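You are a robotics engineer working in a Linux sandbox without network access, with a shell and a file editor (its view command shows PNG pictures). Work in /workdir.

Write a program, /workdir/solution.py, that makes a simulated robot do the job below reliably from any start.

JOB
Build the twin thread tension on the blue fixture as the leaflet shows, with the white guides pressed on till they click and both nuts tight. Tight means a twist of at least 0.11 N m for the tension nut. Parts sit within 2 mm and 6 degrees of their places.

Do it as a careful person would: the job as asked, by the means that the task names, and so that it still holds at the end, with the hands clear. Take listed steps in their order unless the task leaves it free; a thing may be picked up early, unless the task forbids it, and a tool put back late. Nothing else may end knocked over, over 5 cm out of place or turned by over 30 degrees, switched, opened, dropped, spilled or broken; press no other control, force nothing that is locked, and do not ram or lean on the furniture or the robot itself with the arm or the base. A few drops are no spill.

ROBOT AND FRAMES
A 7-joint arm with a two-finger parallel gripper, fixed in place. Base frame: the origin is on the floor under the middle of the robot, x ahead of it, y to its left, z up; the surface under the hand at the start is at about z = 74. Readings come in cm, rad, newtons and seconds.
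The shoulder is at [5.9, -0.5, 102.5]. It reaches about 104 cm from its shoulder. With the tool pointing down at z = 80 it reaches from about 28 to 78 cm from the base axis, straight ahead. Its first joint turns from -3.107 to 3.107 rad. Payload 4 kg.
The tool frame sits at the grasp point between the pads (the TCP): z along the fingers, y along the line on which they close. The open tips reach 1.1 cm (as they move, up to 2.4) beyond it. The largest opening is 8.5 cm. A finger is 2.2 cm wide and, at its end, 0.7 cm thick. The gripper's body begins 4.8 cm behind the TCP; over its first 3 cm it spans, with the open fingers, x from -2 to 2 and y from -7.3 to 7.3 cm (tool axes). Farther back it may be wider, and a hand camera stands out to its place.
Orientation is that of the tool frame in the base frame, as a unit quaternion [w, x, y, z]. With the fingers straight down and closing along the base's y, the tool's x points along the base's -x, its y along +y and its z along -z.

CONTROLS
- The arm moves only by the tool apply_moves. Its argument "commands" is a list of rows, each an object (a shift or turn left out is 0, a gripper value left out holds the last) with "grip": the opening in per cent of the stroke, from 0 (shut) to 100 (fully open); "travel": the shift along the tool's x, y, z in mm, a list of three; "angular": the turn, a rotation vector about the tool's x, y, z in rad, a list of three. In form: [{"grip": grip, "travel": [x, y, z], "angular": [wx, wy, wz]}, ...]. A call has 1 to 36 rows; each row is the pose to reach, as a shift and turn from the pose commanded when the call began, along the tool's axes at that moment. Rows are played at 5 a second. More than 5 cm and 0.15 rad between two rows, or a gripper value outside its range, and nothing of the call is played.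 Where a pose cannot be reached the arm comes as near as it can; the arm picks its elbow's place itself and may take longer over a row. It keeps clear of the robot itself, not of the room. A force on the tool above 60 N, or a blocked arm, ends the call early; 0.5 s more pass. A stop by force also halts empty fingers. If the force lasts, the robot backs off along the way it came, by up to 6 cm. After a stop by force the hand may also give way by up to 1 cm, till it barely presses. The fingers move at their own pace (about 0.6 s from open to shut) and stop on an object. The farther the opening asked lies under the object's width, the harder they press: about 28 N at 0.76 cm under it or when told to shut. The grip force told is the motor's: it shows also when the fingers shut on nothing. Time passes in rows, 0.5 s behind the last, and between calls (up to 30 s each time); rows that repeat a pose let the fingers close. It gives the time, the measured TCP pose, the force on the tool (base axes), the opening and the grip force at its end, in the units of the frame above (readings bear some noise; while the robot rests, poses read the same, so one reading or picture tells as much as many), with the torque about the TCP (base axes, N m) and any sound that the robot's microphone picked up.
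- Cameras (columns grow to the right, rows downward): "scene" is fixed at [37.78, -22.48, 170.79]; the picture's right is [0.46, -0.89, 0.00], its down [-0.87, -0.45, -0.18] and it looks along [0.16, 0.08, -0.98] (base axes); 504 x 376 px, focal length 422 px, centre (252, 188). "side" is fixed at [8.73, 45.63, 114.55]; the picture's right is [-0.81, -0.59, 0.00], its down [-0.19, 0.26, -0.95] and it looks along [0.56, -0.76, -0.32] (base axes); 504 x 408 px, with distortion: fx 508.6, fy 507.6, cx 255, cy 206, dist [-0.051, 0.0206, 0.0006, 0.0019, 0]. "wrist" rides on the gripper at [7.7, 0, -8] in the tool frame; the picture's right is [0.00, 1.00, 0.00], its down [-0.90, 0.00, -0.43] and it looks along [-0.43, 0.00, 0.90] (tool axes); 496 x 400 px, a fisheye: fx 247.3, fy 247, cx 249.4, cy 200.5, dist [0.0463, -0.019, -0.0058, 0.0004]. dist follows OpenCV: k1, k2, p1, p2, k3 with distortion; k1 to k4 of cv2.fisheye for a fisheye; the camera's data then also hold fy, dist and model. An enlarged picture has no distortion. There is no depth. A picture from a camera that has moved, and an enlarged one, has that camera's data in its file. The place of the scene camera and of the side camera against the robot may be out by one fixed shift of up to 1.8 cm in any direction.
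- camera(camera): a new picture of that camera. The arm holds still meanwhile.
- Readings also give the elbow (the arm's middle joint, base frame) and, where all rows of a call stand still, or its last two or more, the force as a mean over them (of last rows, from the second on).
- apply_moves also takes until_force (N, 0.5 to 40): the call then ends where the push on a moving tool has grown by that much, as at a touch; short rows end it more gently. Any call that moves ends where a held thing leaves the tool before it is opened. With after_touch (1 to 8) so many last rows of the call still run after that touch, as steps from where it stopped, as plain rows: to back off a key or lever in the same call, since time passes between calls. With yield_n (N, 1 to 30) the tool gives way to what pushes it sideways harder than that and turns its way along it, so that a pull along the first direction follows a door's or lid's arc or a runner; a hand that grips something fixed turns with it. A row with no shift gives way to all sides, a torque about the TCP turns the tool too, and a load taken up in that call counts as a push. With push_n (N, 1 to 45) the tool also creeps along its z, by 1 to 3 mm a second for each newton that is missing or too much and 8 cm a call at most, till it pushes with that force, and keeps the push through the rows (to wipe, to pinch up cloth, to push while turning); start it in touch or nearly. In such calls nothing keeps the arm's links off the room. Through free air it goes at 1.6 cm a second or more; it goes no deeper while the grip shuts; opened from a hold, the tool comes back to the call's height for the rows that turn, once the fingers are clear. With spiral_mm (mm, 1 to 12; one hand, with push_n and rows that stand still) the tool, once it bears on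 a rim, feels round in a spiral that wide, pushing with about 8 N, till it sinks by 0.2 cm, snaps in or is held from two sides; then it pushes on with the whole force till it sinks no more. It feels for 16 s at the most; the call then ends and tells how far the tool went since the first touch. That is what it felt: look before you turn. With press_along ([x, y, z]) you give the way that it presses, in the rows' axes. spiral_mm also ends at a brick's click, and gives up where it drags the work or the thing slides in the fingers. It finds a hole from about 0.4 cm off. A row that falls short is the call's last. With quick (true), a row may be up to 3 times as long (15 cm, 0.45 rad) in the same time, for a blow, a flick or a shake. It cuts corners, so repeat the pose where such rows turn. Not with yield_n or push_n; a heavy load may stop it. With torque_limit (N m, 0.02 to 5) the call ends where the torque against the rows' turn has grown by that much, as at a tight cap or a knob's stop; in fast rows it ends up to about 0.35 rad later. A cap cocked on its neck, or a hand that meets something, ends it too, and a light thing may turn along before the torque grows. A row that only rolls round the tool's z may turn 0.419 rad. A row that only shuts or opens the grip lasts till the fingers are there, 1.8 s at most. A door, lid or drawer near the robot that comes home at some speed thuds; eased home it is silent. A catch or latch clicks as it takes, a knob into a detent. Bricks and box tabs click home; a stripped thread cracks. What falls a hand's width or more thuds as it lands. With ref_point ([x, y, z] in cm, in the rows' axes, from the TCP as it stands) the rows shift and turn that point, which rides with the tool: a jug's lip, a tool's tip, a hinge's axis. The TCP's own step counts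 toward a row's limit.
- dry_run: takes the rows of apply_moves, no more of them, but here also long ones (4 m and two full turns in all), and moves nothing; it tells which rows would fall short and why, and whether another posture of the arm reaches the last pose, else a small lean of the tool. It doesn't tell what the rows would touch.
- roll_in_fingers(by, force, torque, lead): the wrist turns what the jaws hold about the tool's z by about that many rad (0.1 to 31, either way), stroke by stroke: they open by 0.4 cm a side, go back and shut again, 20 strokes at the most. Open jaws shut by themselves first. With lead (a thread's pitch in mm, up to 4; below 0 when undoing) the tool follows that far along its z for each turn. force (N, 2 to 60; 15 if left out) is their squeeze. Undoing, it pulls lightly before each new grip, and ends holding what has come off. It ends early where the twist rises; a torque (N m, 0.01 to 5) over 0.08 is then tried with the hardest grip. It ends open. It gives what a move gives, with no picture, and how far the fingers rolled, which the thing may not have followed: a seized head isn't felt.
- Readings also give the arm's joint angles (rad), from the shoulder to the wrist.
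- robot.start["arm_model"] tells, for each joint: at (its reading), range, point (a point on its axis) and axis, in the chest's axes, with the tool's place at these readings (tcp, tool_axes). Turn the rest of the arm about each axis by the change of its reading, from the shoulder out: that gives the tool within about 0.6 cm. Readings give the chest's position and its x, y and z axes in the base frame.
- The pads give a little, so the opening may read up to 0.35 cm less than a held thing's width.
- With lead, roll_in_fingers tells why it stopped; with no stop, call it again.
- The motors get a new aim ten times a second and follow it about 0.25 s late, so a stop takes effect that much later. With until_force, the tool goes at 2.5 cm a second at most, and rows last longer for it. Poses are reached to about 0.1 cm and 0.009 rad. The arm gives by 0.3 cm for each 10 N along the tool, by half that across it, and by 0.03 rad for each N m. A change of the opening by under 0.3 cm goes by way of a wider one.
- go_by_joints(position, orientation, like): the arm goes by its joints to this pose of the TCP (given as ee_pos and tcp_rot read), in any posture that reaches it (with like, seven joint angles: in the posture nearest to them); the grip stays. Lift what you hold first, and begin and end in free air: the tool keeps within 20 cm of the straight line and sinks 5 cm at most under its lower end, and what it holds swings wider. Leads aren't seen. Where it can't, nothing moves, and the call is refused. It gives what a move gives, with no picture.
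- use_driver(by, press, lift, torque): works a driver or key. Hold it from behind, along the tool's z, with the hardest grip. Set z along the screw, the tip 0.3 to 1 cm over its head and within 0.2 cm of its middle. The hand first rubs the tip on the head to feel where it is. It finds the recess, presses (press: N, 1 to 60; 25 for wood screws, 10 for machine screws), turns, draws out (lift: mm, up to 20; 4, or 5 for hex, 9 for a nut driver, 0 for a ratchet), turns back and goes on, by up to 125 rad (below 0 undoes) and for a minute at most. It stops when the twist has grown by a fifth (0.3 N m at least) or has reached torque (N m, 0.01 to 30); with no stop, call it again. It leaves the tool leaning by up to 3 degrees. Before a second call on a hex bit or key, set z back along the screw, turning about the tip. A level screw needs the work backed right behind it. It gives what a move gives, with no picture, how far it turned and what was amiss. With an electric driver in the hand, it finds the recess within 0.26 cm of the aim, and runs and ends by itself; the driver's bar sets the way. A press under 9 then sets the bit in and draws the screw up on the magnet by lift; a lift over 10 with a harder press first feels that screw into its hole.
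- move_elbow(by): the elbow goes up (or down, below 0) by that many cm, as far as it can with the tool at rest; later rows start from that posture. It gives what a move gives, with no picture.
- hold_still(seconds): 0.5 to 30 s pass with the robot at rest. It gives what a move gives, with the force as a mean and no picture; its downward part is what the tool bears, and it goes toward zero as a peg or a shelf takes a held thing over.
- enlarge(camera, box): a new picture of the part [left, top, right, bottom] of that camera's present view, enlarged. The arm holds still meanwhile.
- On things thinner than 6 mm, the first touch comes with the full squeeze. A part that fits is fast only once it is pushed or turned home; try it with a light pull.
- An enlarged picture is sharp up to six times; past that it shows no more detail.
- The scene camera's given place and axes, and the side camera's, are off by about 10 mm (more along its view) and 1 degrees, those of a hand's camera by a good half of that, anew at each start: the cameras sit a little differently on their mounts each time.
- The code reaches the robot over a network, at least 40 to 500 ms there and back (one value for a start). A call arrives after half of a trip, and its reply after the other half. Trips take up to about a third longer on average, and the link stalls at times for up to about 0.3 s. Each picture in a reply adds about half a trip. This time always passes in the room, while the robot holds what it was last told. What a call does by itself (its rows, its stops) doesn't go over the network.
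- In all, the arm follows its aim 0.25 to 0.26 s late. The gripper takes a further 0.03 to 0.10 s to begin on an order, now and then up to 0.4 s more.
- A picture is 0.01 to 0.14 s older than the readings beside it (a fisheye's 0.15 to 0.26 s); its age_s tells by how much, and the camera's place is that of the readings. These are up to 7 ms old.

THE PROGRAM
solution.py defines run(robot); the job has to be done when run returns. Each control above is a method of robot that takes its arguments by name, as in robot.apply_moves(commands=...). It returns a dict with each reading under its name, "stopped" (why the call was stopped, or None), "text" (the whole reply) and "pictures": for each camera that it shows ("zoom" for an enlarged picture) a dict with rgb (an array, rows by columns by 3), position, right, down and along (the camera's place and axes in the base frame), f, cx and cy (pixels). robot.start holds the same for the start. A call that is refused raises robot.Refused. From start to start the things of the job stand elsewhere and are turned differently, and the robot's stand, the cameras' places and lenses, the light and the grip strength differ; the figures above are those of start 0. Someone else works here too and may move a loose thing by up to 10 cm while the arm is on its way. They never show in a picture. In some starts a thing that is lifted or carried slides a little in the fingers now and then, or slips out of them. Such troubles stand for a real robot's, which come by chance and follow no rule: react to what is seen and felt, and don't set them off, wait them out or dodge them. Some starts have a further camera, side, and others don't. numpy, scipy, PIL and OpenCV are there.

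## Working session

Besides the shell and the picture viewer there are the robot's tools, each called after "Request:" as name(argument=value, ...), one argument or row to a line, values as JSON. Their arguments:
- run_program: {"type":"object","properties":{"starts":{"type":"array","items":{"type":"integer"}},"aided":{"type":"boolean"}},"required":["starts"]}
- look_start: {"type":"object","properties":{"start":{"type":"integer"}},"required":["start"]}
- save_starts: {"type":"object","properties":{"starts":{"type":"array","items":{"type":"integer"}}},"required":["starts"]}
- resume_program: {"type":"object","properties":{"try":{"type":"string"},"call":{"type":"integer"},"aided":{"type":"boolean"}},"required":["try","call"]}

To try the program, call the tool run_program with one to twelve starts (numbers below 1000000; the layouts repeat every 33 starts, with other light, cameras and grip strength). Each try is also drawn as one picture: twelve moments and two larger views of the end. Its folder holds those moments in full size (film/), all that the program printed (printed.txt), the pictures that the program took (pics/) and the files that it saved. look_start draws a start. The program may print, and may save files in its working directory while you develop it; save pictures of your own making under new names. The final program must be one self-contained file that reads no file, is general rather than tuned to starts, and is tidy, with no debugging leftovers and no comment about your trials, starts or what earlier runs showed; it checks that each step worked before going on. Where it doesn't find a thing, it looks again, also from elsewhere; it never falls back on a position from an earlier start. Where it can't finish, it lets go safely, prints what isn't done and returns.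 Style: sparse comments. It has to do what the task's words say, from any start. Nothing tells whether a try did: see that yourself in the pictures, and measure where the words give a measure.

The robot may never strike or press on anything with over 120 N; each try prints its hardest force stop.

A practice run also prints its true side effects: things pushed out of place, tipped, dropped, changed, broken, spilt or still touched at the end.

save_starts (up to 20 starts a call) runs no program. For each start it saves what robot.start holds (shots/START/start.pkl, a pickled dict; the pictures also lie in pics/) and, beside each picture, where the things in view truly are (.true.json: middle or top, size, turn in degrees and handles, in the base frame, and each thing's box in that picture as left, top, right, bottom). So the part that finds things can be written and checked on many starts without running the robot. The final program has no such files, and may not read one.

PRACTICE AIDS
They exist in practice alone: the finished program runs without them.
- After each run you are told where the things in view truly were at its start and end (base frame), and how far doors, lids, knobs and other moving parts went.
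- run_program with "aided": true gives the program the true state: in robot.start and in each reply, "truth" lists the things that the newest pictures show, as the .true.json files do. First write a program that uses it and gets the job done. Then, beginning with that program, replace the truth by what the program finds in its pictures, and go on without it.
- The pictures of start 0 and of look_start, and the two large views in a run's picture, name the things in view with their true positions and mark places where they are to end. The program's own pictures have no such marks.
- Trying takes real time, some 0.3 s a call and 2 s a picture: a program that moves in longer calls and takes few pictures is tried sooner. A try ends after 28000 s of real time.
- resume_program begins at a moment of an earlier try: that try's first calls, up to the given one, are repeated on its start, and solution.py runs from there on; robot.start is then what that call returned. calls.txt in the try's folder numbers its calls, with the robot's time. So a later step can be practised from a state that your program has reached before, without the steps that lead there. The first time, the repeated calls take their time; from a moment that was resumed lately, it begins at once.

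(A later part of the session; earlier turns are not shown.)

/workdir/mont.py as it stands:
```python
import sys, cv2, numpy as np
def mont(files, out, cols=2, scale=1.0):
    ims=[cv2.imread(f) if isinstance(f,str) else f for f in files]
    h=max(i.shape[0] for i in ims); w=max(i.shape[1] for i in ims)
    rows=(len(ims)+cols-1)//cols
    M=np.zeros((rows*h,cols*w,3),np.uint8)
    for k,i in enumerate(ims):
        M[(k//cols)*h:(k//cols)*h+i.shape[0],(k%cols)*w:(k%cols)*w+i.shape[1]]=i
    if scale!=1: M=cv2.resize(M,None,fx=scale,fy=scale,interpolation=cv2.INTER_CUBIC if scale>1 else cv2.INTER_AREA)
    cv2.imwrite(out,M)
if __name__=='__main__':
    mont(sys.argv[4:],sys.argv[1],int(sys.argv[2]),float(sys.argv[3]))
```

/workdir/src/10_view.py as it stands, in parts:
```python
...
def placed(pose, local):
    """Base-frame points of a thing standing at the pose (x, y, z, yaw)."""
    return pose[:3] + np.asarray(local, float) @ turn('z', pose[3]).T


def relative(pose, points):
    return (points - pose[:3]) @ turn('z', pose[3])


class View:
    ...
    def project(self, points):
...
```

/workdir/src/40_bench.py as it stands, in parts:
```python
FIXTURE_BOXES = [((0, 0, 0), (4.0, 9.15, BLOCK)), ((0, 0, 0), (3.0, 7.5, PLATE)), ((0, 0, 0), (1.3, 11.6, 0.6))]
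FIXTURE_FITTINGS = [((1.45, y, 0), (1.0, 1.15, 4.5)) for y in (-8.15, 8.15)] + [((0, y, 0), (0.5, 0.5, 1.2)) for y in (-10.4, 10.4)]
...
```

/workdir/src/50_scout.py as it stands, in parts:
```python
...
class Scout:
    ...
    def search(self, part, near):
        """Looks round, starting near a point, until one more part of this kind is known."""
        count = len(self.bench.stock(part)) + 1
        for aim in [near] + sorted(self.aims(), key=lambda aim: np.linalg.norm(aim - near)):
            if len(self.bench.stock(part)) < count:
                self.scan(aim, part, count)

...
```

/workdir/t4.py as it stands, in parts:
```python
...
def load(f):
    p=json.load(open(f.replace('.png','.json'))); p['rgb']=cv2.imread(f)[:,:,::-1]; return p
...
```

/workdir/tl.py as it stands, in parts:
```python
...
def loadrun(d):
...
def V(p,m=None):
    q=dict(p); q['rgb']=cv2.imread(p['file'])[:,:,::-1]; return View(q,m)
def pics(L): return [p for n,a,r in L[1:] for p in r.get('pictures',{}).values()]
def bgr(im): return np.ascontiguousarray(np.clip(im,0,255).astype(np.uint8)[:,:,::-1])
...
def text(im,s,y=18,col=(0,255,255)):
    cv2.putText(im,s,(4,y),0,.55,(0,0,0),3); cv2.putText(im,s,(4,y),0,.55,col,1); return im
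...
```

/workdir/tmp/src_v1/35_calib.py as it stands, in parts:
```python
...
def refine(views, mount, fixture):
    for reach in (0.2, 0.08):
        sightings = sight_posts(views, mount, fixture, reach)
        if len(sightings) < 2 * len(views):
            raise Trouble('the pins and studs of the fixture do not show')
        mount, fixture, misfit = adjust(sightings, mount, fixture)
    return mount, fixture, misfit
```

```bash
cd /workdir && grep -v "steer\|place_outline\|polish" runs/017_start22/notes.txt | sed -n '/^  9[0-9]/,/^ 4[0-3][0-9]/p' | cut -c1-170 | sed 's/the tool went since.*//' | grep -v "apply_moves\|plan_grasp\|feel" | head -110
```

```text
  92  132.0 thread [ 54.41 -15.03  78.17] 0.45 -> None [ 54.37 -15.02  77.74]
  98  139.7 on_post guide [ 54.41 -15.03  78.17] [ 54.41 -15.03  77.4 ] -> <guide [ 54.41 -15.04  77.34] > 
 104  148.6 measure <guide [66.49 19.61 74.  ] > [66.6  20.04 86.  ] # 2.27 -> False 
 104  148.6 pick <guide [66.49 19.61 74.  ] > () -> False None w 4.97
 109  155.2 identify . guide [66.59 19.97 75.26] -> (0.32 <guide [66.67 19.93 74.  ] >) 
 109  155.2 scan [66.49 19.61 74.  ] guide 1 -> None t f f t t t s s s s s s n n g
 109  155.2 search guide [66.49 19.61 74.  ] -> None 
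 115  163.8 measure <guide [66.67 19.93 74.  ] > [66.67 19.93 86.  ] # 2.27 -> True 
 132  189.3 pick <guide [66.67 19.93 74.  ] > () -> True <guide [0.04 0.   3.11] > w 1.3
 135  193.7 measure_held  -> 0.50 <guide [-0.11 -0.03  3.11] >
 140  203.3 thread [54.43 -8.83 78.17] 0.45 -> None [54.36 -8.8  77.81]
 145  210.5 measure_held  -> 0.50 <guide [-0.11 -0.03  3.11] >
 149  218.9 thread [54.43 -8.83 78.17] 0.45 -> None [54.39 -8.82 77.81]
 154  225.8 measure_held  -> 0.47 <guide [-0.11 -0.03  3.11] >
 157  233.1 thread [54.43 -8.83 78.17] 0.45 -> None [54.54 -8.89 77.84]
 164  243.1 on_post guide [54.43 -8.83 78.17] [54.43 -8.83 77.4 ] -> None 
 169  249.7 identify . guide [50.5  -8.6  75.26] -> (0.34 <guide [50.37 -8.65 74.  ] >) 
 169  249.7 scan [54.42 -8.91 80.58] guide 1 -> None t f f t t t s s s s s s n n g
 169  249.7 search guide [54.42 -8.91 80.58] -> None 
 175  257.1 measure <guide [50.37 -8.65 74.  ] > [50.37 -8.65 86.  ] # 2.27 -> True 
 180  268.8 pick <guide [50.37 -8.65 74.  ] > () -> True <guide [-0.   -0.    2.92] > w 1.3
 183  271.7 measure_held  -> 0.53 <guide [-0.01 -0.03  2.92] >
 187  280.5 thread [54.43 -8.83 78.17] 0.45 -> None [54.46 -8.77 77.71]
 192  287.4 measure_held  -> 0.57 <guide [-0.01 -0.02  2.92] >
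 197  297.2 thread [54.43 -8.83 78.17] 0.45 -> None [54.41 -8.82 77.7 ]
 202  304.1 measure_held  -> 0.56 <guide [-0.02 -0.03  2.92] >
 206  312.6 thread [54.43 -8.83 78.17] 0.45 -> None [54.52 -8.81 77.76]
 213  323.1 on_post guide [54.43 -8.83 78.17] [54.43 -8.83 77.4 ] -> None 
 218  329.7 identify . guide [56.01 -8.87 75.26] -> (0.33 <guide [54.88 -9.03 77.4 ] >) 
 218  329.7 scan [54.53 -8.86 80.6 ] guide 1 -> None t f f t t t s s s s s s n n g
 218  329.7 search guide [54.53 -8.86 80.6 ] -> None 
 224  337.6 measure <guide [54.88 -9.03 77.4 ] > [54.65 -9.08 86.  ] # 2.27 -> True 
 229  347.4 pick <guide [54.88 -9.03 77.4 ] > () -> True <guide [ 0.13 -0.    2.84] [-0.12  0.   -0.99]> w 1.25
 232  350.0 measure_held  -> 0.60 <guide [ 0.18 -0.03  2.84] [-0.12  0.   -0.99]>
 236  359.1 thread [54.43 -8.83 78.17] 0.45 -> None [54.51 -8.85 77.67]
 241  365.9 measure_held  -> 0.62 <guide [ 0.18 -0.03  2.84] [-0.12  0.   -0.99]>
 244  373.7 thread [54.43 -8.83 78.17] 0.45 -> None [54.41 -8.87 77.71]
 249  380.6 measure_held  -> 0.61 <guide [ 0.18 -0.03  2.84] [-0.12  0.   -0.99]>
 255  391.3 thread [54.43 -8.83 78.17] 0.45 -> None [54.49 -8.68 77.73]
 262  402.8 on_post guide [54.43 -8.83 78.17] [54.43 -8.83 77.4 ] -> <guide [54.43 -8.81 78.14] > 
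 265  405.6 measure <guide [54.43 -8.81 78.14] > [54.43 -8.81 86.  ] # 2.27 -> True 
 269  413.3 pick <guide [54.43 -8.81 78.14] > () -> True <guide [-0.01  0.    2.78] > w 1.28
 272  415.8 measure_held  -> 0.47 <guide [-0.71  0.    3.42] [ 0.24  0.01 -0.97]>
 275  423.2 thread [54.43 -8.83 78.17] 0.45 -> None [54.56 -8.73 77.85]
 280  431.2 measure_held  -> 0.58 <guide [-0.73  0.01  3.42] [ 0.24  0.01 -0.97]>
 287  451.2 measure_held  -> 0.58 <guide [-0.7  -0.03  3.42] [ 0.24  0.01 -0.97]>
 295  470.1 measure_held  -> 0.61 <guide [-0.71 -0.03  3.42] [ 0.24  0.01 -0.97]>
 303  497.1 measure_held  -> 0.58 <guide [-0.71 -0.02  3.42] [ 0.24  0.01 -0.97]>
 308  505.1 thread [54.43 -8.83 78.17] 0.45 -> None [54.55 -8.85 77.89]
 313  513.7 measure_held  -> 0.59 <guide [-0.71 -0.03  3.42] [ 0.24  0.01 -0.97]>
 321  542.3 measure_held  -> 0.55 <guide [-0.72 -0.03  3.42] [ 0.24  0.01 -0.97]>
 329  562.3 measure_held  -> 0.60 <guide [-0.71 -0.03  3.42] [ 0.24  0.01 -0.97]>
 336  581.4 measure_held  -> 0.61 <guide [-0.71 -0.04  3.42] [ 0.24  0.01 -0.97]>
 342  590.8 thread [54.43 -8.83 78.17] 0.45 -> None [54.61 -8.8  77.75]
 349  602.0 on_post guide [54.43 -8.83 78.17] [54.43 -8.83 77.4 ] -> None 
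 354  608.0 identify . guide [57.15 -8.45 75.26] -> (0.58 <guide [55.49 -8.55 77.4 ] >) 
 354  608.0 scan [54.77 -8.7  81.  ] guide 1 -> None t f f t t t s s s s s s n n g
 354  608.0 search guide [54.77 -8.7  81.  ] -> None 
 360  615.4 measure <guide [55.49 -8.55 77.4 ] > [54.81 -8.82 86.  ] # 2.27 -> True 
 366  626.2 pick <guide [55.49 -8.55 77.4 ] > () -> True <guide [0.37 0.   2.89] [-0.35 -0.   -0.94]> w 1.29
 369  628.8 measure_held  -> 0.73 <guide [ 0.32 -0.04  2.89] [-0.35 -0.   -0.94]>
 372  636.8 thread [54.43 -8.83 78.17] 0.45 -> None [54.44 -8.84 77.74]
 378  644.9 on_post guide [54.43 -8.83 78.17] [54.43 -8.83 77.4 ] -> <guide [54.43 -8.84 77.32] > 
 381  648.9 measure <felt washer [52.79 13.23 76.4 ] > [52.79 13.23 86.  ] # 3.04 -> True 
 387  659.5 pick <felt washer [52.79 13.23 76.4 ] > () -> True <felt washer [-0.08  0.    1.89] > w 1.99
 390  664.6 measure_held  -> 0.76 <felt washer [-0.16 -0.03  1.89] >
 396  676.8 thread [ 57.19 -18.14  81.54] 3.39 -> None [ 57.24 -18.14  78.21]
 401  682.5 on_post felt washer [ 57.19 -18.14  81.54] [ 57.19 -18.14  77.4 ] -> <felt washer [ 57.19 -18.15  77.3 ] > 
```

```bash
cd /workdir && cat t18.py; ls runs/017_start22/pics | sed -n '20,50p' | tr '\n' ' '; ls shots; python3 t18.py runs/017_start22 99 136 | cut -c1-150 | tail -5
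```

```text
from tl import *
import sys
L=loadrun(sys.argv[1]); a,b=int(sys.argv[2]),int(sys.argv[3])
n=0; fs=[]
for name,k,r in L[1:]:
    if name=='mark': continue
    n+=1
    if a<=n<=b:
        if 'ee_pos' in r: print(n,name,r['time_s'],r['ee_pos'],r['ft_force'],r['grip_width'],r['finger_force'],(r['stopped'] or '')[:90],[l for l in r['text'].split('\n') if l.startswith('heard')])
        for p in r.get('pictures',{}).values(): fs.append(p['file']); print(n,p['file'])
if fs: os.system(f'python3 mont.py tmp/m.png {min(4,len(fs))} {sys.argv[4] if len(sys.argv)>4 else 0.7} '+' '.join(fs))
025_zoom.png 029_zoom.json 029_zoom.png 032_zoom.json 032_zoom.png 036_zoom.json 036_zoom.png 040_wrist.json 040_wrist.png 042_zoom.json 042_zoom.png 045_zoom.json 045_zoom.png 047_zoom.json 047_zoom.png 051_wrist.json 051_wrist.png 053_zoom.json 053_zoom.png 056_zoom.json 056_zoom.png 059_zoom.json 059_zoom.png 063_zoom.json 063_zoom.png 074_zoom.json 074_zoom.png 088_zoom.json 088_zoom.png 091_zoom.json 091_zoom.png 0
1
10
11
2
3
4
5
6
7
8
9
132 apply_moves 189.3 [67.0, 20.14, 77.65] [0.3, 0.5, 0.5] 1.3 26.5  []
133 apply_moves 192.6 [54.56, -8.95, 86.15] [-0.4, -0.8, 1.3] 1.3 26.6  []
134 hold_still 193.7 [54.58, -8.94, 86.15] [0.0, 0.7, 0.4] 1.3 26.7  []
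135 runs/017_start22/pics/162_zoom.png
136 apply_moves 197.6 [54.19, -8.73, 81.71] [-0.3, 0.4, 0.1] 1.3 26.6  []
```

View /workdir/tmp/m.png

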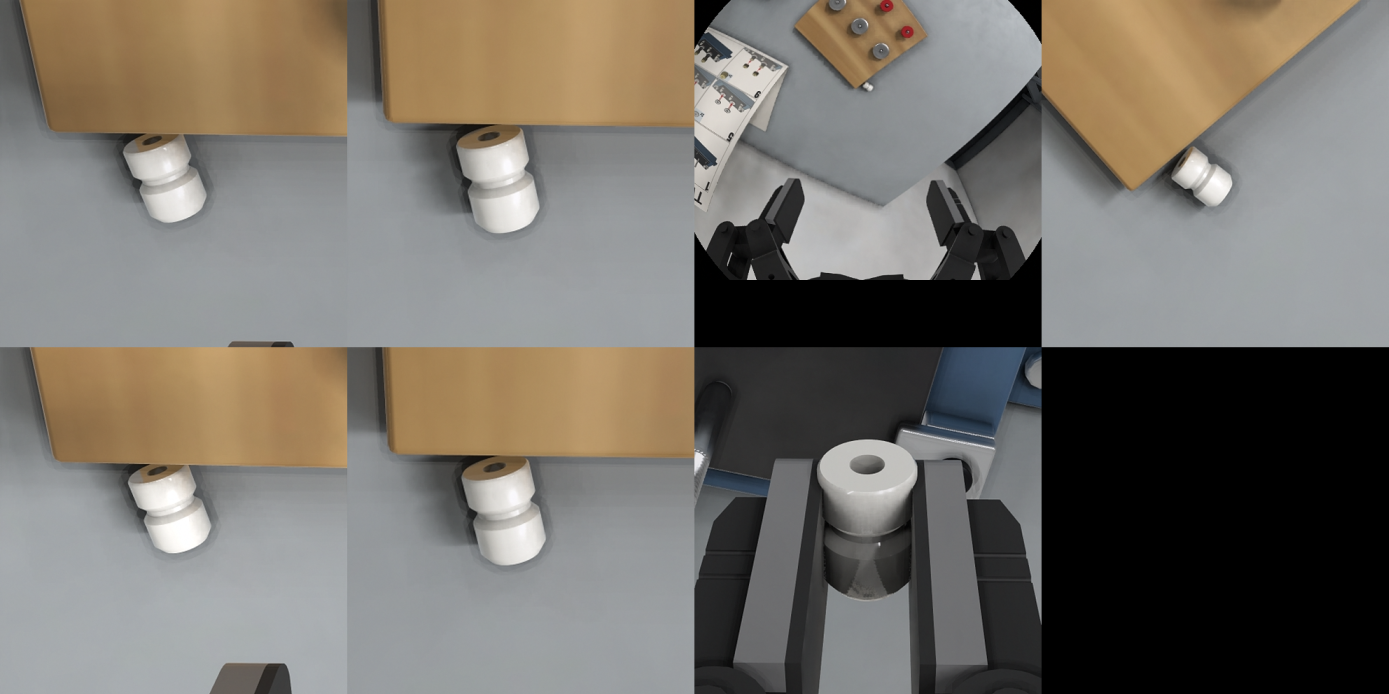

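```bash
cd /workdir && python3 t18.py runs/017_start17 36 100 | cut -c1-150 | sed -n '1,200p' | grep -v hold_still | tail -32
```

```text
62 apply_moves 86.0 [54.3, -16.33, 81.56] [-0.4, -0.4, 0.5] 1.28 26.5  []
63 apply_moves 87.3 [54.44, -16.18, 81.25] [1.3, -0.6, -0.3] 1.28 26.8  []
64 apply_moves 88.9 [54.57, -16.1, 81.04] [-0.2, -1.1, -0.2] 1.28 27.0 stopped in row 5: the force on the tool changed by as much as was asked; the co
65 apply_moves 93.4 [54.44, -16.19, 80.23] [1.3, -0.7, 0.9] 1.28 26.7 stopped in row 3: it sank and bears again, or is held from two sides; the comman
66 apply_moves 94.6 [54.44, -16.19, 80.23] [0.3, -0.9, 0.5] 1.94 0.1  []
67 apply_moves 96.1 [54.32, -16.22, 85.95] [0.0, 0.1, -1.1] 1.94 0.0  []
68 apply_moves 97.3 [54.53, -16.19, 85.97] [0.2, 0.3, -0.9] 4.09 0.0  []
70 runs/017_start17/pics/085_zoom.png
71 apply_moves 106.6 [48.17, -2.15, 85.98] [-0.2, 1.0, -0.8] 5.09 0.0  []
73 runs/017_start17/pics/089_zoom.png
74 apply_moves 109.5 [55.28, 0.05, 85.92] [0.1, -0.2, -1.3] 5.09 0.0  []
76 runs/017_start17/pics/092_zoom.png
77 apply_moves 116.7 [55.31, 0.24, 85.95] [-0.2, -0.4, -0.5] 2.27 0.0  []
78 apply_moves 119.9 [55.16, 0.05, 79.64] [0.4, 0.3, -0.1] 2.27 0.0  []
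79 apply_moves 121.0 [55.11, 0.14, 79.62] [0.8, -0.2, 0.5] 2.27 0.1  []
80 apply_moves 123.1 [55.33, 0.34, 78.3] [0.6, 2.8, -0.7] 2.24 0.1 stopped in row 7: the force on the tool changed by as much as was asked; the comman
81 apply_moves 123.9 [55.33, 0.34, 78.31] [0.2, 2.7, -0.9] 2.24 0.1  []
82 apply_moves 125.8 [55.31, 0.32, 86.06] [-1.0, -0.2, -0.4] 2.25 0.1  []
83 apply_moves 131.8 [48.7, -2.66, 86.0] [-1.1, -0.2, -0.5] 5.05 0.1  []
85 runs/017_start17/pics/104_zoom.png
86 apply_moves 134.7 [55.03, 0.48, 85.91] [-0.4, -0.5, 0.2] 5.05 0.1  []
88 runs/017_start17/pics/107_zoom.png
89 apply_moves 142.0 [55.09, 0.73, 85.99] [0.2, 0.3, 0.2] 2.26 0.0  []
90 apply_moves 145.2 [55.2, 0.56, 79.59] [-0.5, 0.6, 0.2] 2.22 0.1  []
91 apply_moves 146.3 [55.22, 0.55, 79.64] [0.5, -1.3, 0.0] 2.22 0.1  []
92 apply_moves 147.4 [55.08, 0.65, 79.59] [-0.8, -0.3, 0.0] 2.25 0.0  []
93 apply_moves 148.8 [55.23, 0.67, 79.19] [0.4, -0.3, 0.3] 2.26 0.0 stopped in row 4: the force on the tool changed by as much as was asked; the comma
94 apply_moves 149.7 [55.21, 0.69, 79.19] [0.5, 0.4, 0.4] 2.26 0.1  []
95 apply_moves 151.3 [55.14, 0.8, 85.99] [-0.4, -0.4, -0.5] 2.26 0.0  []
96 apply_moves 157.7 [48.33, -2.22, 85.87] [-0.6, 0.8, 0.1] 5.08 0.1  []
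98 runs/017_start17/pics/120_zoom.png
99 apply_moves 160.7 [55.13, 0.15, 85.94] [-0.6, 0.4, 0.6] 5.08 0.1  []
```

View /workdir/tmp/m.png

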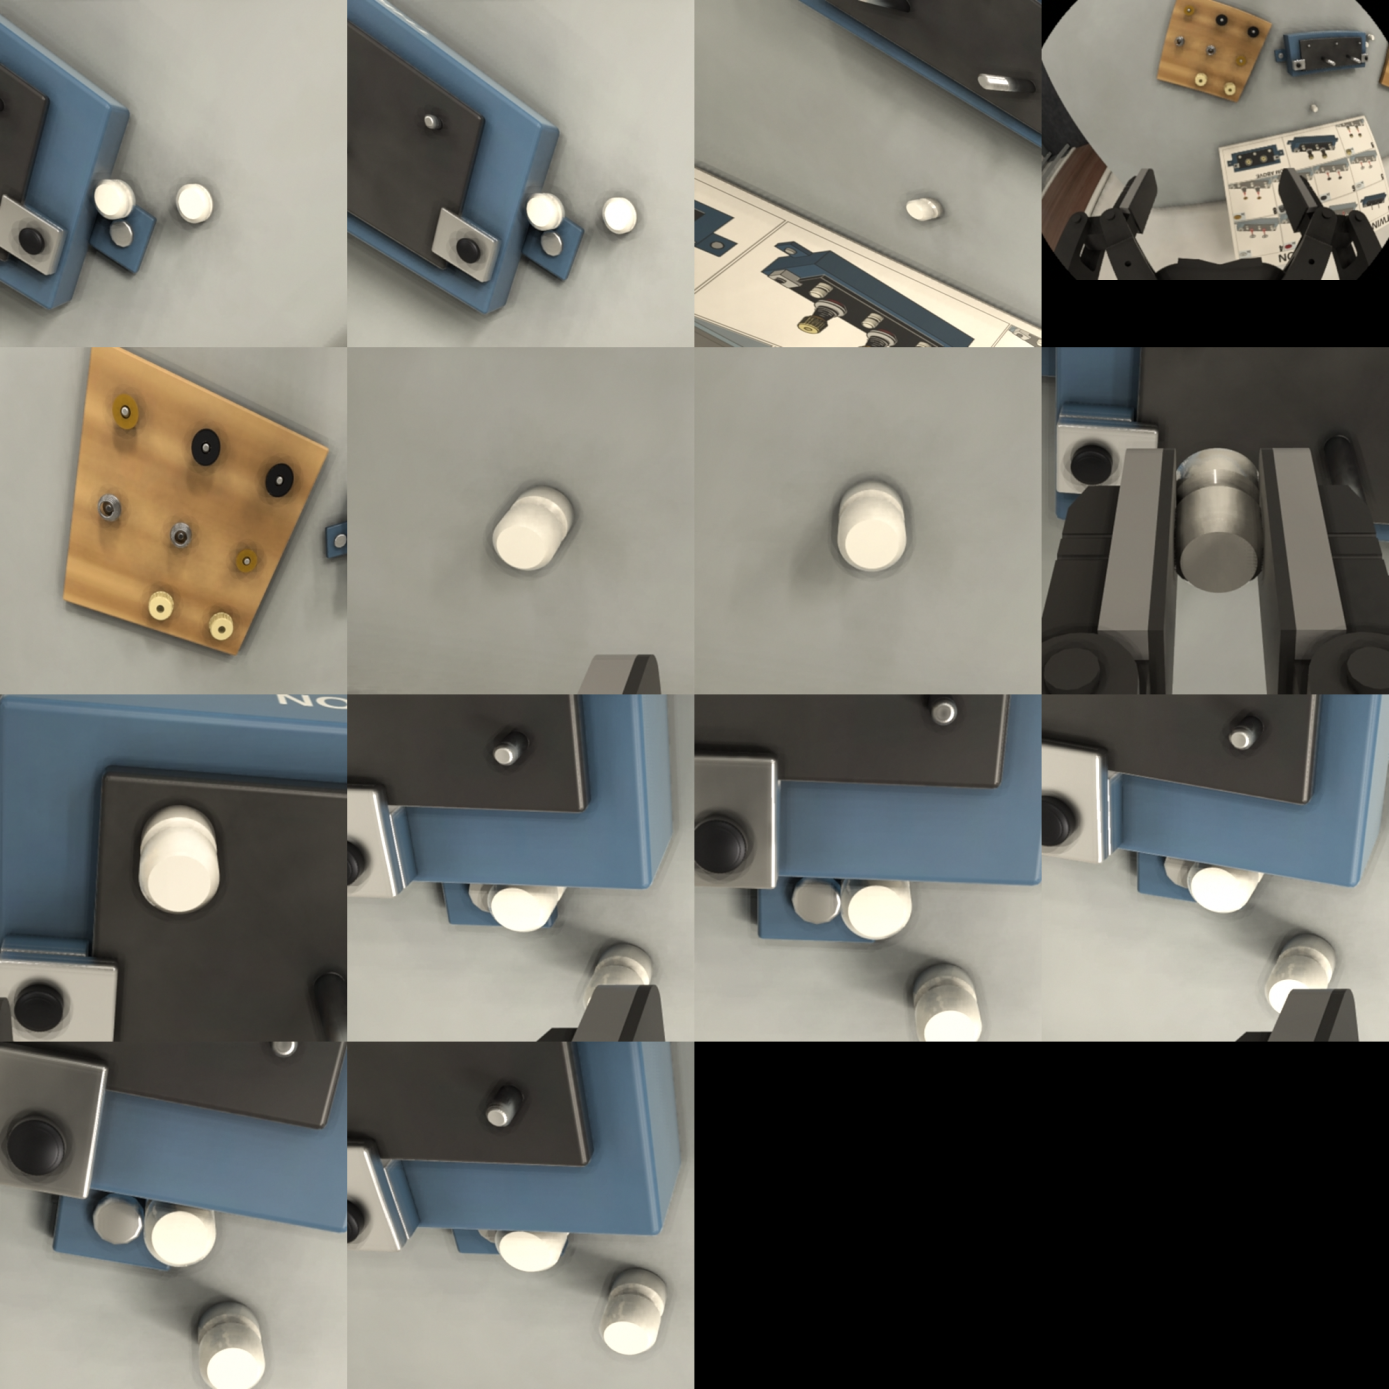

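```bash
cd /workdir && cat tl.py mont.py; cat t23.py | head -40
```

```text
import pickle,glob,json,time,sys,os
for f in sorted(glob.glob('src/[1-5]*.py')): exec(open(f).read())
from mont import mont
np.set_printoptions(precision=3,suppress=True,linewidth=170)
def loadrun(d):
    L=pickle.load(open(d+'/log.pkl','rb'))
    files=[f for f in sorted(glob.glob(d+'/pics/*.png'),key=lambda f:(int(os.path.basename(f).split('_')[0]),f))]
    first=[f for f in files if os.path.basename(f).startswith('000_')]; rest=[f for f in files if f not in first]
    k=0
    for name,a,r in L:
        for c,p in r.get('pictures',{}).items():
            if name=='start': p['file']=d+f'/pics/000_{c}.png'
            else: p['file']=rest[k]; k+=1
    return L
def V(p,m=None):
    q=dict(p); q['rgb']=cv2.imread(p['file'])[:,:,::-1]; return View(q,m)
def pics(L): return [p for n,a,r in L[1:] for p in r.get('pictures',{}).values()]
def bgr(im): return np.ascontiguousarray(np.clip(im,0,255).astype(np.uint8)[:,:,::-1])
def draw(view,part,foot,axis=UP,im=None,col=(0,255,0)):
    im=bgr(view.rgb) if im is None else im
    p,t=outline(part,axis,unit(view.position-foot))
    for u in view.project(foot+p): cv2.circle(im,(int(round(u[0]*8)),int(round(u[1]*8))),12,col,-1,cv2.LINE_AA,3)
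    return im
def text(im,s,y=18,col=(0,255,255)):
    cv2.putText(im,s,(4,y),0,.55,(0,0,0),3); cv2.putText(im,s,(4,y),0,.55,col,1); return im
def marked(L):
    out=[]
    for n,a,r in L[1:]:
        if n=='mark': out.append([a,None])
        elif r.get('pictures') and out: out[-1][1]=list(r['pictures'].values())[0]
    return out
def truth(s):
    T={}
    for f in glob.glob(f'shots/{s}/pics/*.true.json'):
        for t in json.load(open(f))['things']: T[(t['name'],)+tuple(t['centre'])]=t
    return list(T.values())
KIND={'felt washer':FELT,'tension disc':DISC,'spring cup':CUP,'tension spring':SPRING,'stop washer':WASHER,'tension nut':NUT,'thread guide':GUIDE}
import sys, cv2, numpy as np
def mont(files, out, cols=2, scale=1.0):
    ims=[cv2.imread(f) if isinstance(f,str) else f for f in files]
    h=max(i.shape[0] for i in ims); w=max(i.shape[1] for i in ims)
    rows=(len(ims)+cols-1)//cols
    M=np.zeros((rows*h,cols*w,3),np.uint8)
    for k,i in enumerate(ims):
        M[(k//cols)*h:(k//cols)*h+i.shape[0],(k%cols)*w:(k%cols)*w+i.shape[1]]=i
    if scale!=1: M=cv2.resize(M,None,fx=scale,fy=scale,interpolation=cv2.INTER_CUBIC if scale>1 else cv2.INTER_AREA)
    cv2.imwrite(out,M)
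if __name__=='__main__':
    mont(sys.argv[4:],sys.argv[1],int(sys.argv[2]),float(sys.argv[3]))
from tl import *
P={p.name:p for p in (GUIDE,FELT,DISC,CUP,SPRING,WASHER,NUT)}
res={}
def seat_score(e,part,seat):
    feet=seat+np.array([[0,y,z] for y in np.arange(-.06,.061,.015) for z in np.arange(-.2,.141,.02)])
    s=e.score(part,feet,UP); f=feet[s.argmax()]
    return s.max(),f[2]-seat[2],np.abs(face_tint(e.view,Item(part,f,UP))-part.tint)[1:].max()
for d in sorted(glob.glob('runs/01[12]_*')):
    L=loadrun(d); cur=None
    for name,a,r in L[1:]:
        if name=='mark':
            if a[0]=='mount': mount=a[1]
            if a[0]=='calibrate': pass
            cur=a if a[0]=='seated' else None
        elif r.get('pictures') and cur:
            part,seat=P[cur[1]],cur[2]; e=Edges(V(list(r['pictures'].values())[0],mount),seat)
            rise=seat[2]-77.42
            k=-1 if part is GUIDE else int(np.argmin([abs(rise-r_) for _,r_ in STACK]))
            res.setdefault((k,part.name,'there'),[]).append(seat_score(e,part,seat))
            if 0<=k<6: res.setdefault((k+1,STACK[k+1][0].name,'absent'),[]).append(seat_score(e,STACK[k+1][0],seat+(STACK[k+1][1]-STACK[k][1])*UP))
for k in sorted(res):
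    a=np.array(res[k]); print(k,'score',np.percentile(a[:,0],[0,5,50,100]).round(2),'dz',np.percentile(a[:,1],[0,50,100]).round(2),'hue',np.percentile(a[:,2],[0,50,100]).round(2))
```

```bash
cd /workdir && cat >> tl.py <<'EOF'
import re
def runinfo(d):
    L=loadrun(d); mount=None
    for n,a,r in L:
        if n=='mark' and a[0]=='mount': mount=a[1]
    for l in open(d+'/notes.txt'):
        m=re.search(r'calibrate .*-> \[([^\]]*)\]',l)
        if m: fx=np.array([float(x) for x in m.group(1).split()])
    views=[V(p,mount) for p in pics(L)[:12] if 'zoom' in p['file']][:9]
    mount,fx,_=refine(views,mount,fx)
    return L,mount,fx
def bycall(L):
    out={};n=0
    for name,k,r in L[1:]:
        if name=='mark': continue
        n+=1
        for p in r.get('pictures',{}).values(): out[n]=p
    return out
def line3(im,v,a,b,col=(0,255,0),s=1):
    u=v.project(np.linspace(a,b,20))*s+(s-1)/2
    cv2.polylines(im,[np.round(u*8).astype(np.int32)],False,col,1,cv2.LINE_AA,3)
def box3(im,v,pose,size,col=(0,255,0),s=1):
    c=[(-1,-1),(1,-1),(1,1),(-1,1)]
    for k in range(4):
        a,b=c[k],c[(k+1)%4]
        for z in (0,size[2]): line3(im,v,placed(pose,[a[0]*size[0],a[1]*size[1],z]),placed(pose,[b[0]*size[0],b[1]*size[1],z]),col,s)
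        line3(im,v,placed(pose,[a[0]*size[0],a[1]*size[1],0]),placed(pose,[a[0]*size[0],a[1]*size[1],size[2]]),col,s)
EOF
cat > t24.py <<'EOF'
from tl import *
L,mount,fx=runinfo('runs/017_start17'); print(fx,mount)
P=bycall(L); ims=[]
for n in (37,73,76,88):
    v=V(P[n],mount); im=cv2.resize(bgr(v.rgb),None,fx=1.4,fy=1.4,interpolation=cv2.INTER_CUBIC)
    for at,size in FIXTURE_BOXES+FIXTURE_FITTINGS: box3(im,v,np.r_[placed(fx,at),fx[3]],size,s=1.4)
    ims.append(im)
mont(ims,'tmp/m.png',2)
EOF
python3 t24.py
```

```text
[56.322 -9.978 73.96  -0.001] [-0.137  0.261  0.396 -0.01   0.001  0.005]
```

View /workdir/tmp/m.png

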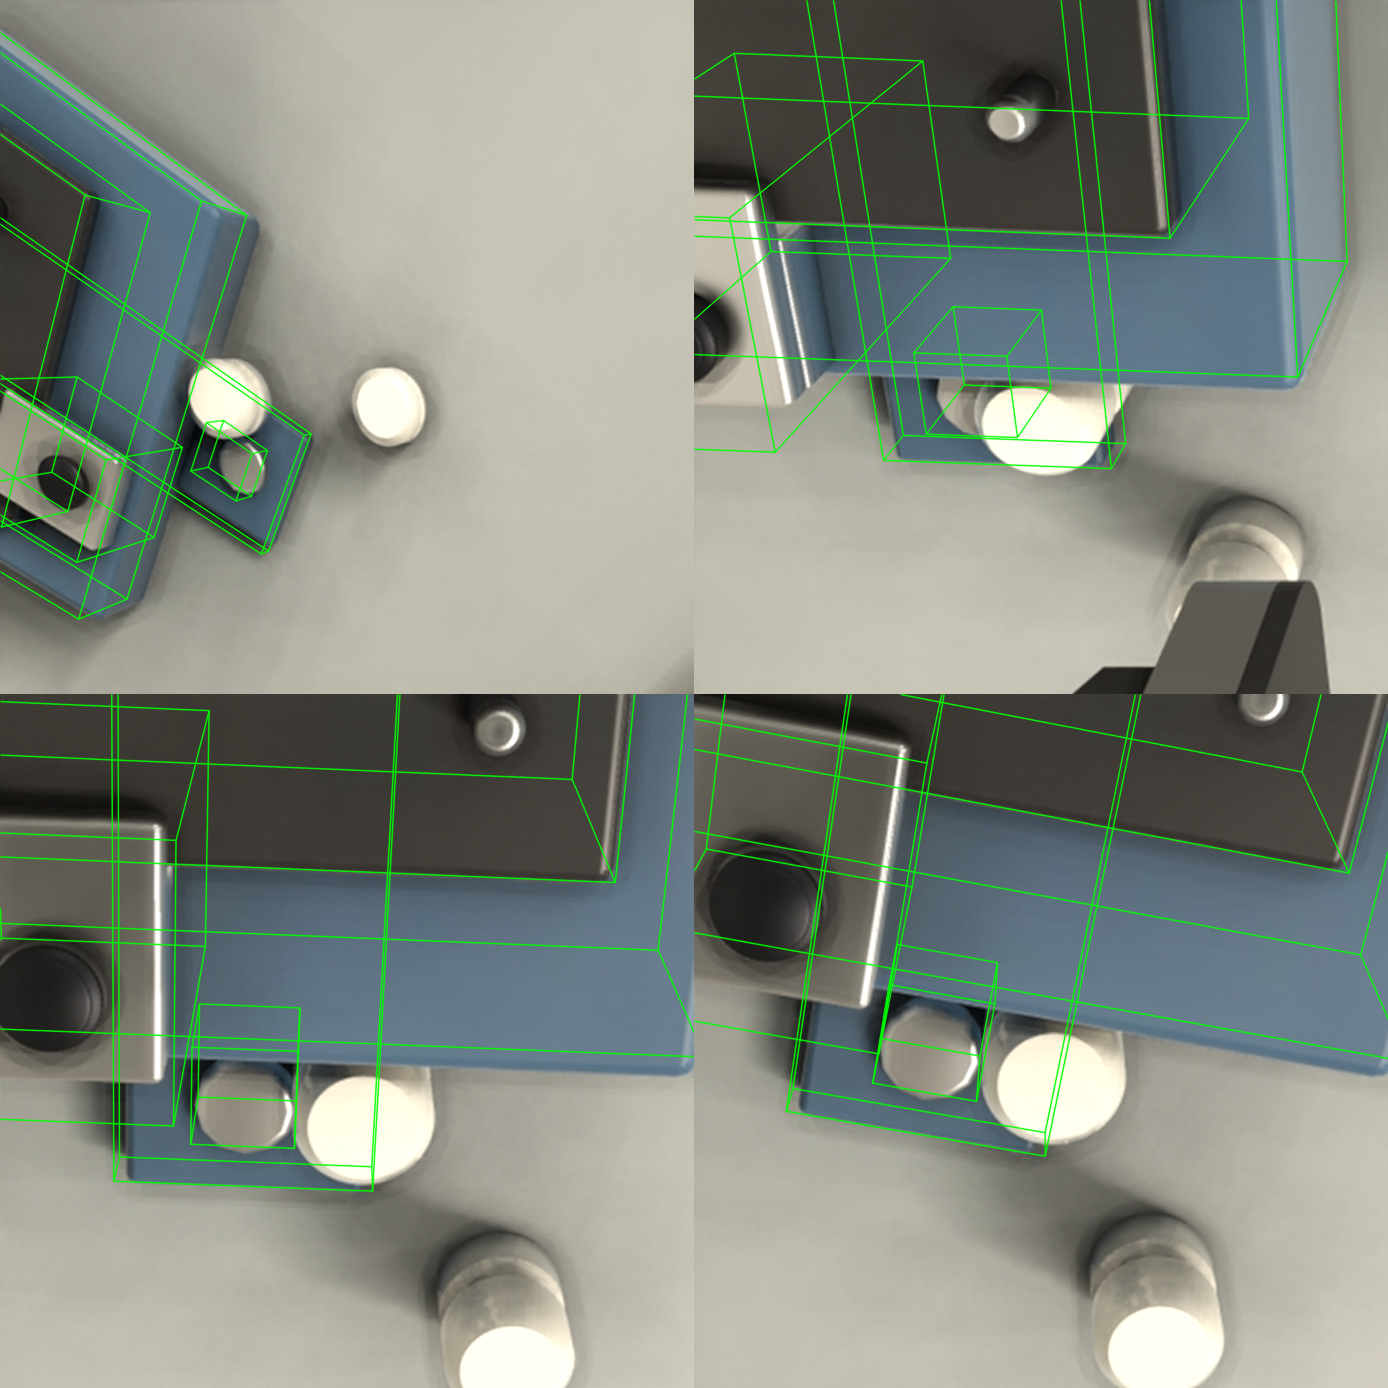

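```bash
cd /workdir && cat > t25.py <<'EOF'
from tl import *
L,mount,fx=runinfo('runs/017_start17')
P=bycall(L); vs=[V(P[n],mount) for n in (37,73,76,88)]
F={'block':[(226,212),(605,387),(693,381),(693,381)],'clamp+':[(124,460),(98,405),(165,387),(175,313)],'clamp-':[None,(60,181),(164,125),(216,50)],
'cscrew':[(62,484),None,(50,304),(71,212)],'tscrew':[(240,467),None,(245,416),(236,356)],'plate':[(97,197),(476,233),(612,183),(654,175)],'tab':[(308,434),None,None,(340,452)],'tab2':[(265,550),(203,459),(131,484),(105,418)]}
for k,px in F.items():
    f=lambda x:np.ravel([v.project(x)*1.4+.2-p for v,p in zip(vs,px) if p])
    r=least_squares(f,placed(fx,[0,9,3])); print(k,relative(fx,r.x),np.abs(r.fun).max())
EOF
python3 t25.py; grep -n "robot.start\|arm_model" -r lib0.py | head -3; python3 - <<'EOF'
import pickle
s=pickle.load(open('/workdir/shots/0/start.pkl','rb'))
print(s['arm_model']['range'], s['arm_model']['point'], s['arm_model']['tcp'])
import json,glob
print(json.load(open(glob.glob('/workdir/shots/0/pics/*scene*.true.json')[0]))['things'][-8:])
EOF
```

```text
block [-3.972  9.446  2.552] 4.205580763559283
clamp+ [0.593 9.258 3.672] 7.034374390847873
clamp- [0.609 7.06  3.648] 6.5092004189280885
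cscrew [1.496 8.502 3.865] 2.229187883864867
tscrew [-0.003 10.674  0.757] 3.404668580089151
plate [-3.     7.53   3.203] 6.5490280639485405
tab [-1.222 11.628  0.314] 4.5317334648945575
tab2 [ 1.163 11.619  0.519] 3.1608120617386675
9:        s.r=robot; s.last=robot.start; s.log=[]; s.v=True; s.meas=True; s.sync()
[[-3.05433, 3.05433], [-2.19911, 2.19911], [-3.05433, 3.05433], [0.03491, 2.53073], [-3.05433, 3.05433], [-2.04204, 2.04204], [-3.05433, 3.05433]] [[6.0, 0.0, -12.84], [5.91, -0.53, 0.0], [10.76, -1.98, 20.43], [16.12, -2.32, 40.78], [32.23, -15.39, 38.7], [40.22, -22.27, 37.68], [40.24, -22.25, 20.94]] [40.24, -22.25, 6.73]
[{'name': 'tension spring', 'centre': [56.4, -46.1, 77.1], 'size': [1.8, 1.7, 1.4], 'yaw': -109.0, 'tilt': 0, 'foot_top_z': [76.4, 77.8], 'box': [381, 234, 390, 242]}, {'name': 'tension spring', 'centre': [58.2, -40.8, 77.1], 'size': [1.8, 1.7, 1.4], 'yaw': -109.0, 'tilt': 0, 'foot_top_z': [76.4, 77.8], 'box': [363, 216, 371, 224]}, {'name': 'stop washer', 'centre': [60.1, -35.5, 76.5], 'size': [1.7, 1.6, 0.3], 'yaw': -109.0, 'tilt': 0, 'foot_top_z': [76.4, 76.7], 'box': [345, 198, 353, 206]}, {'name': 'stop washer', 'centre': [51.1, -44.2, 76.5], 'size': [1.7, 1.6, 0.3], 'yaw': -109.0, 'tilt': 0, 'foot_top_z': [76.4, 76.7], 'box': [364, 252, 372, 260]}, {'name': 'thread guide', 'centre': [49.0, 6.6, 74.9], 'size': [1.3, 1.3, 1.8], 'yaw': -50.0, 'tilt': 0, 'foot_top_z': [74.0, 75.8], 'box': [160, 160, 166, 167]}, {'name': 'thread guide', 'centre': [49.6, 0.3, 74.9], 'size': [1.3, 1.3, 1.8], 'yaw': -4.0, 'tilt': 0, 'foot_top_z': [74.0, 75.8], 'box': [185, 170, 191, 177]}, {'name': 'thread guide', 'centre': [67.3, -16.5, 74.9], 'size': [1.3, 1.3, 1.8], 'yaw': -156.0, 'tilt': 0, 'foot_top_z': [74.0, 75.8], 'box': [284, 136, 290, 143]}, {'name':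 'tension nut', 'centre': [63.5, -42.6, 77.1], 'size': [2.2, 2.2, 1.4], 'yaw': -109.0, 'tilt': 0, 'foot_top_z': [76.4, 77.7], 'box': [379, 198, 390, 208]}]
```

```bash
cd /workdir && cp -r src tmp/src_v2 && cat > t26.py <<'EOF'
from tl import *
ims=[]
for d,ns,c in (('runs/017_start14',None,[71.3,20.3,74.65]),('runs/017_start22',None,[67,19.7,74.65])):
    L,mount,fx=runinfo(d); P=bycall(L)
    for n,p in P.items():
        if n>135 or 'zoom' not in p['file']: continue
        v=V(p,mount); u=v.project(np.array(c))
        if np.abs(u-v.rgb.shape[0]/2).max()<130 and v.focal[0]>900:
            s=v.focal[0]/np.linalg.norm(c-v.position); r=int(1.8*s)
            im=cv2.getRectSubPix(bgr(v.rgb),(2*r,2*r),tuple(u)); im=cv2.resize(im,(330,330),interpolation=cv2.INTER_CUBIC)
            ims.append(text(im,f'{d[-2:]} {n} {(v.position-c).round(0)}'))
mont(ims,'tmp/m.png',4)
EOF
python3 t26.py; grep -n "identify\|measure \|scan\|pick" runs/017_start14/notes.txt | cut -c1-170 | head -40
```

```text
3:  37   48.2 identify . guide [70.73 20.05 75.28] -> (0.35 <guide [70.9  20.36 74.02] >) 
4:  39   49.9 identify . guide [ 70.88 -13.7   75.28] -> (0.43 <guide [ 70.63 -13.51  74.02] >) 
5:  41   51.6 identify . guide [49.88  5.65 75.28] -> (0.58 <guide [49.95  5.73 74.02] >) 
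6:  41   51.6 scan [58.29  9.03 74.02] guide 3 -> None t f f t t t g g g
7:  46   59.5 scan [ 58.37 -38.97  74.02] guide 3 -> None t f f t t t g g g s s s s s s n n
11:  52   68.8 measure <guide [ 70.63 -13.51  74.02] > [ 70.63 -13.51  86.02] # 2.27 -> True 
15:  57   79.8 pick <guide [ 70.63 -13.51  74.02] > () -> True <guide [ 0.05 -0.    2.95] > w 1.25
24:  78  111.2 measure <guide [49.95  5.73 74.02] > [49.95  5.73 86.02] # 2.27 -> True 
28:  85  125.3 pick <guide [49.95  5.73 74.02] > () -> True <guide [-0.01 -0.    2.88] > w 1.24
39: 105  155.9 measure <guide [70.9  20.36 74.02] > [70.9  20.36 86.02] # 2.27 -> False 
40: 105  155.9 pick <guide [70.9  20.36 74.02] > () -> False None w 5.01
41: 110  163.1 identify . guide [71.1  20.81 75.28] -> (0.28 <guide [71.19 20.57 74.02] >) 
42: 112  164.8 identify . guide [79.8  -0.49 75.28] -> (0.13 <guide [80.1  -0.49 74.02] >) 
43: 114  166.5 identify . guide [96.15 49.16 75.28] -> (0.11 <guide [97.38 48.02 74.02] >) 
44: 114  166.5 scan [70.9  20.36 74.02] guide 1 -> None t f f t t t s s s s s s n n
45: 119  172.9 identify . guide [70.7  20.08 75.28] -> (0.32 <guide [71.02 20.74 74.02] >) 
46: 119  172.9 scan [60.25 29.03 74.02] guide 1 -> None t f f t t t s s s s s s n n g
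51: 125  180.5 measure <guide [71.02 20.74 74.02] > [71.   20.5  86.02] # 2.27 -> True 
55: 131  193.3 pick <guide [71.02 20.74 74.02] > () -> True <guide [ 0.06 -0.    3.13] [-0.12 -0.   -0.99]> w 1.27
```

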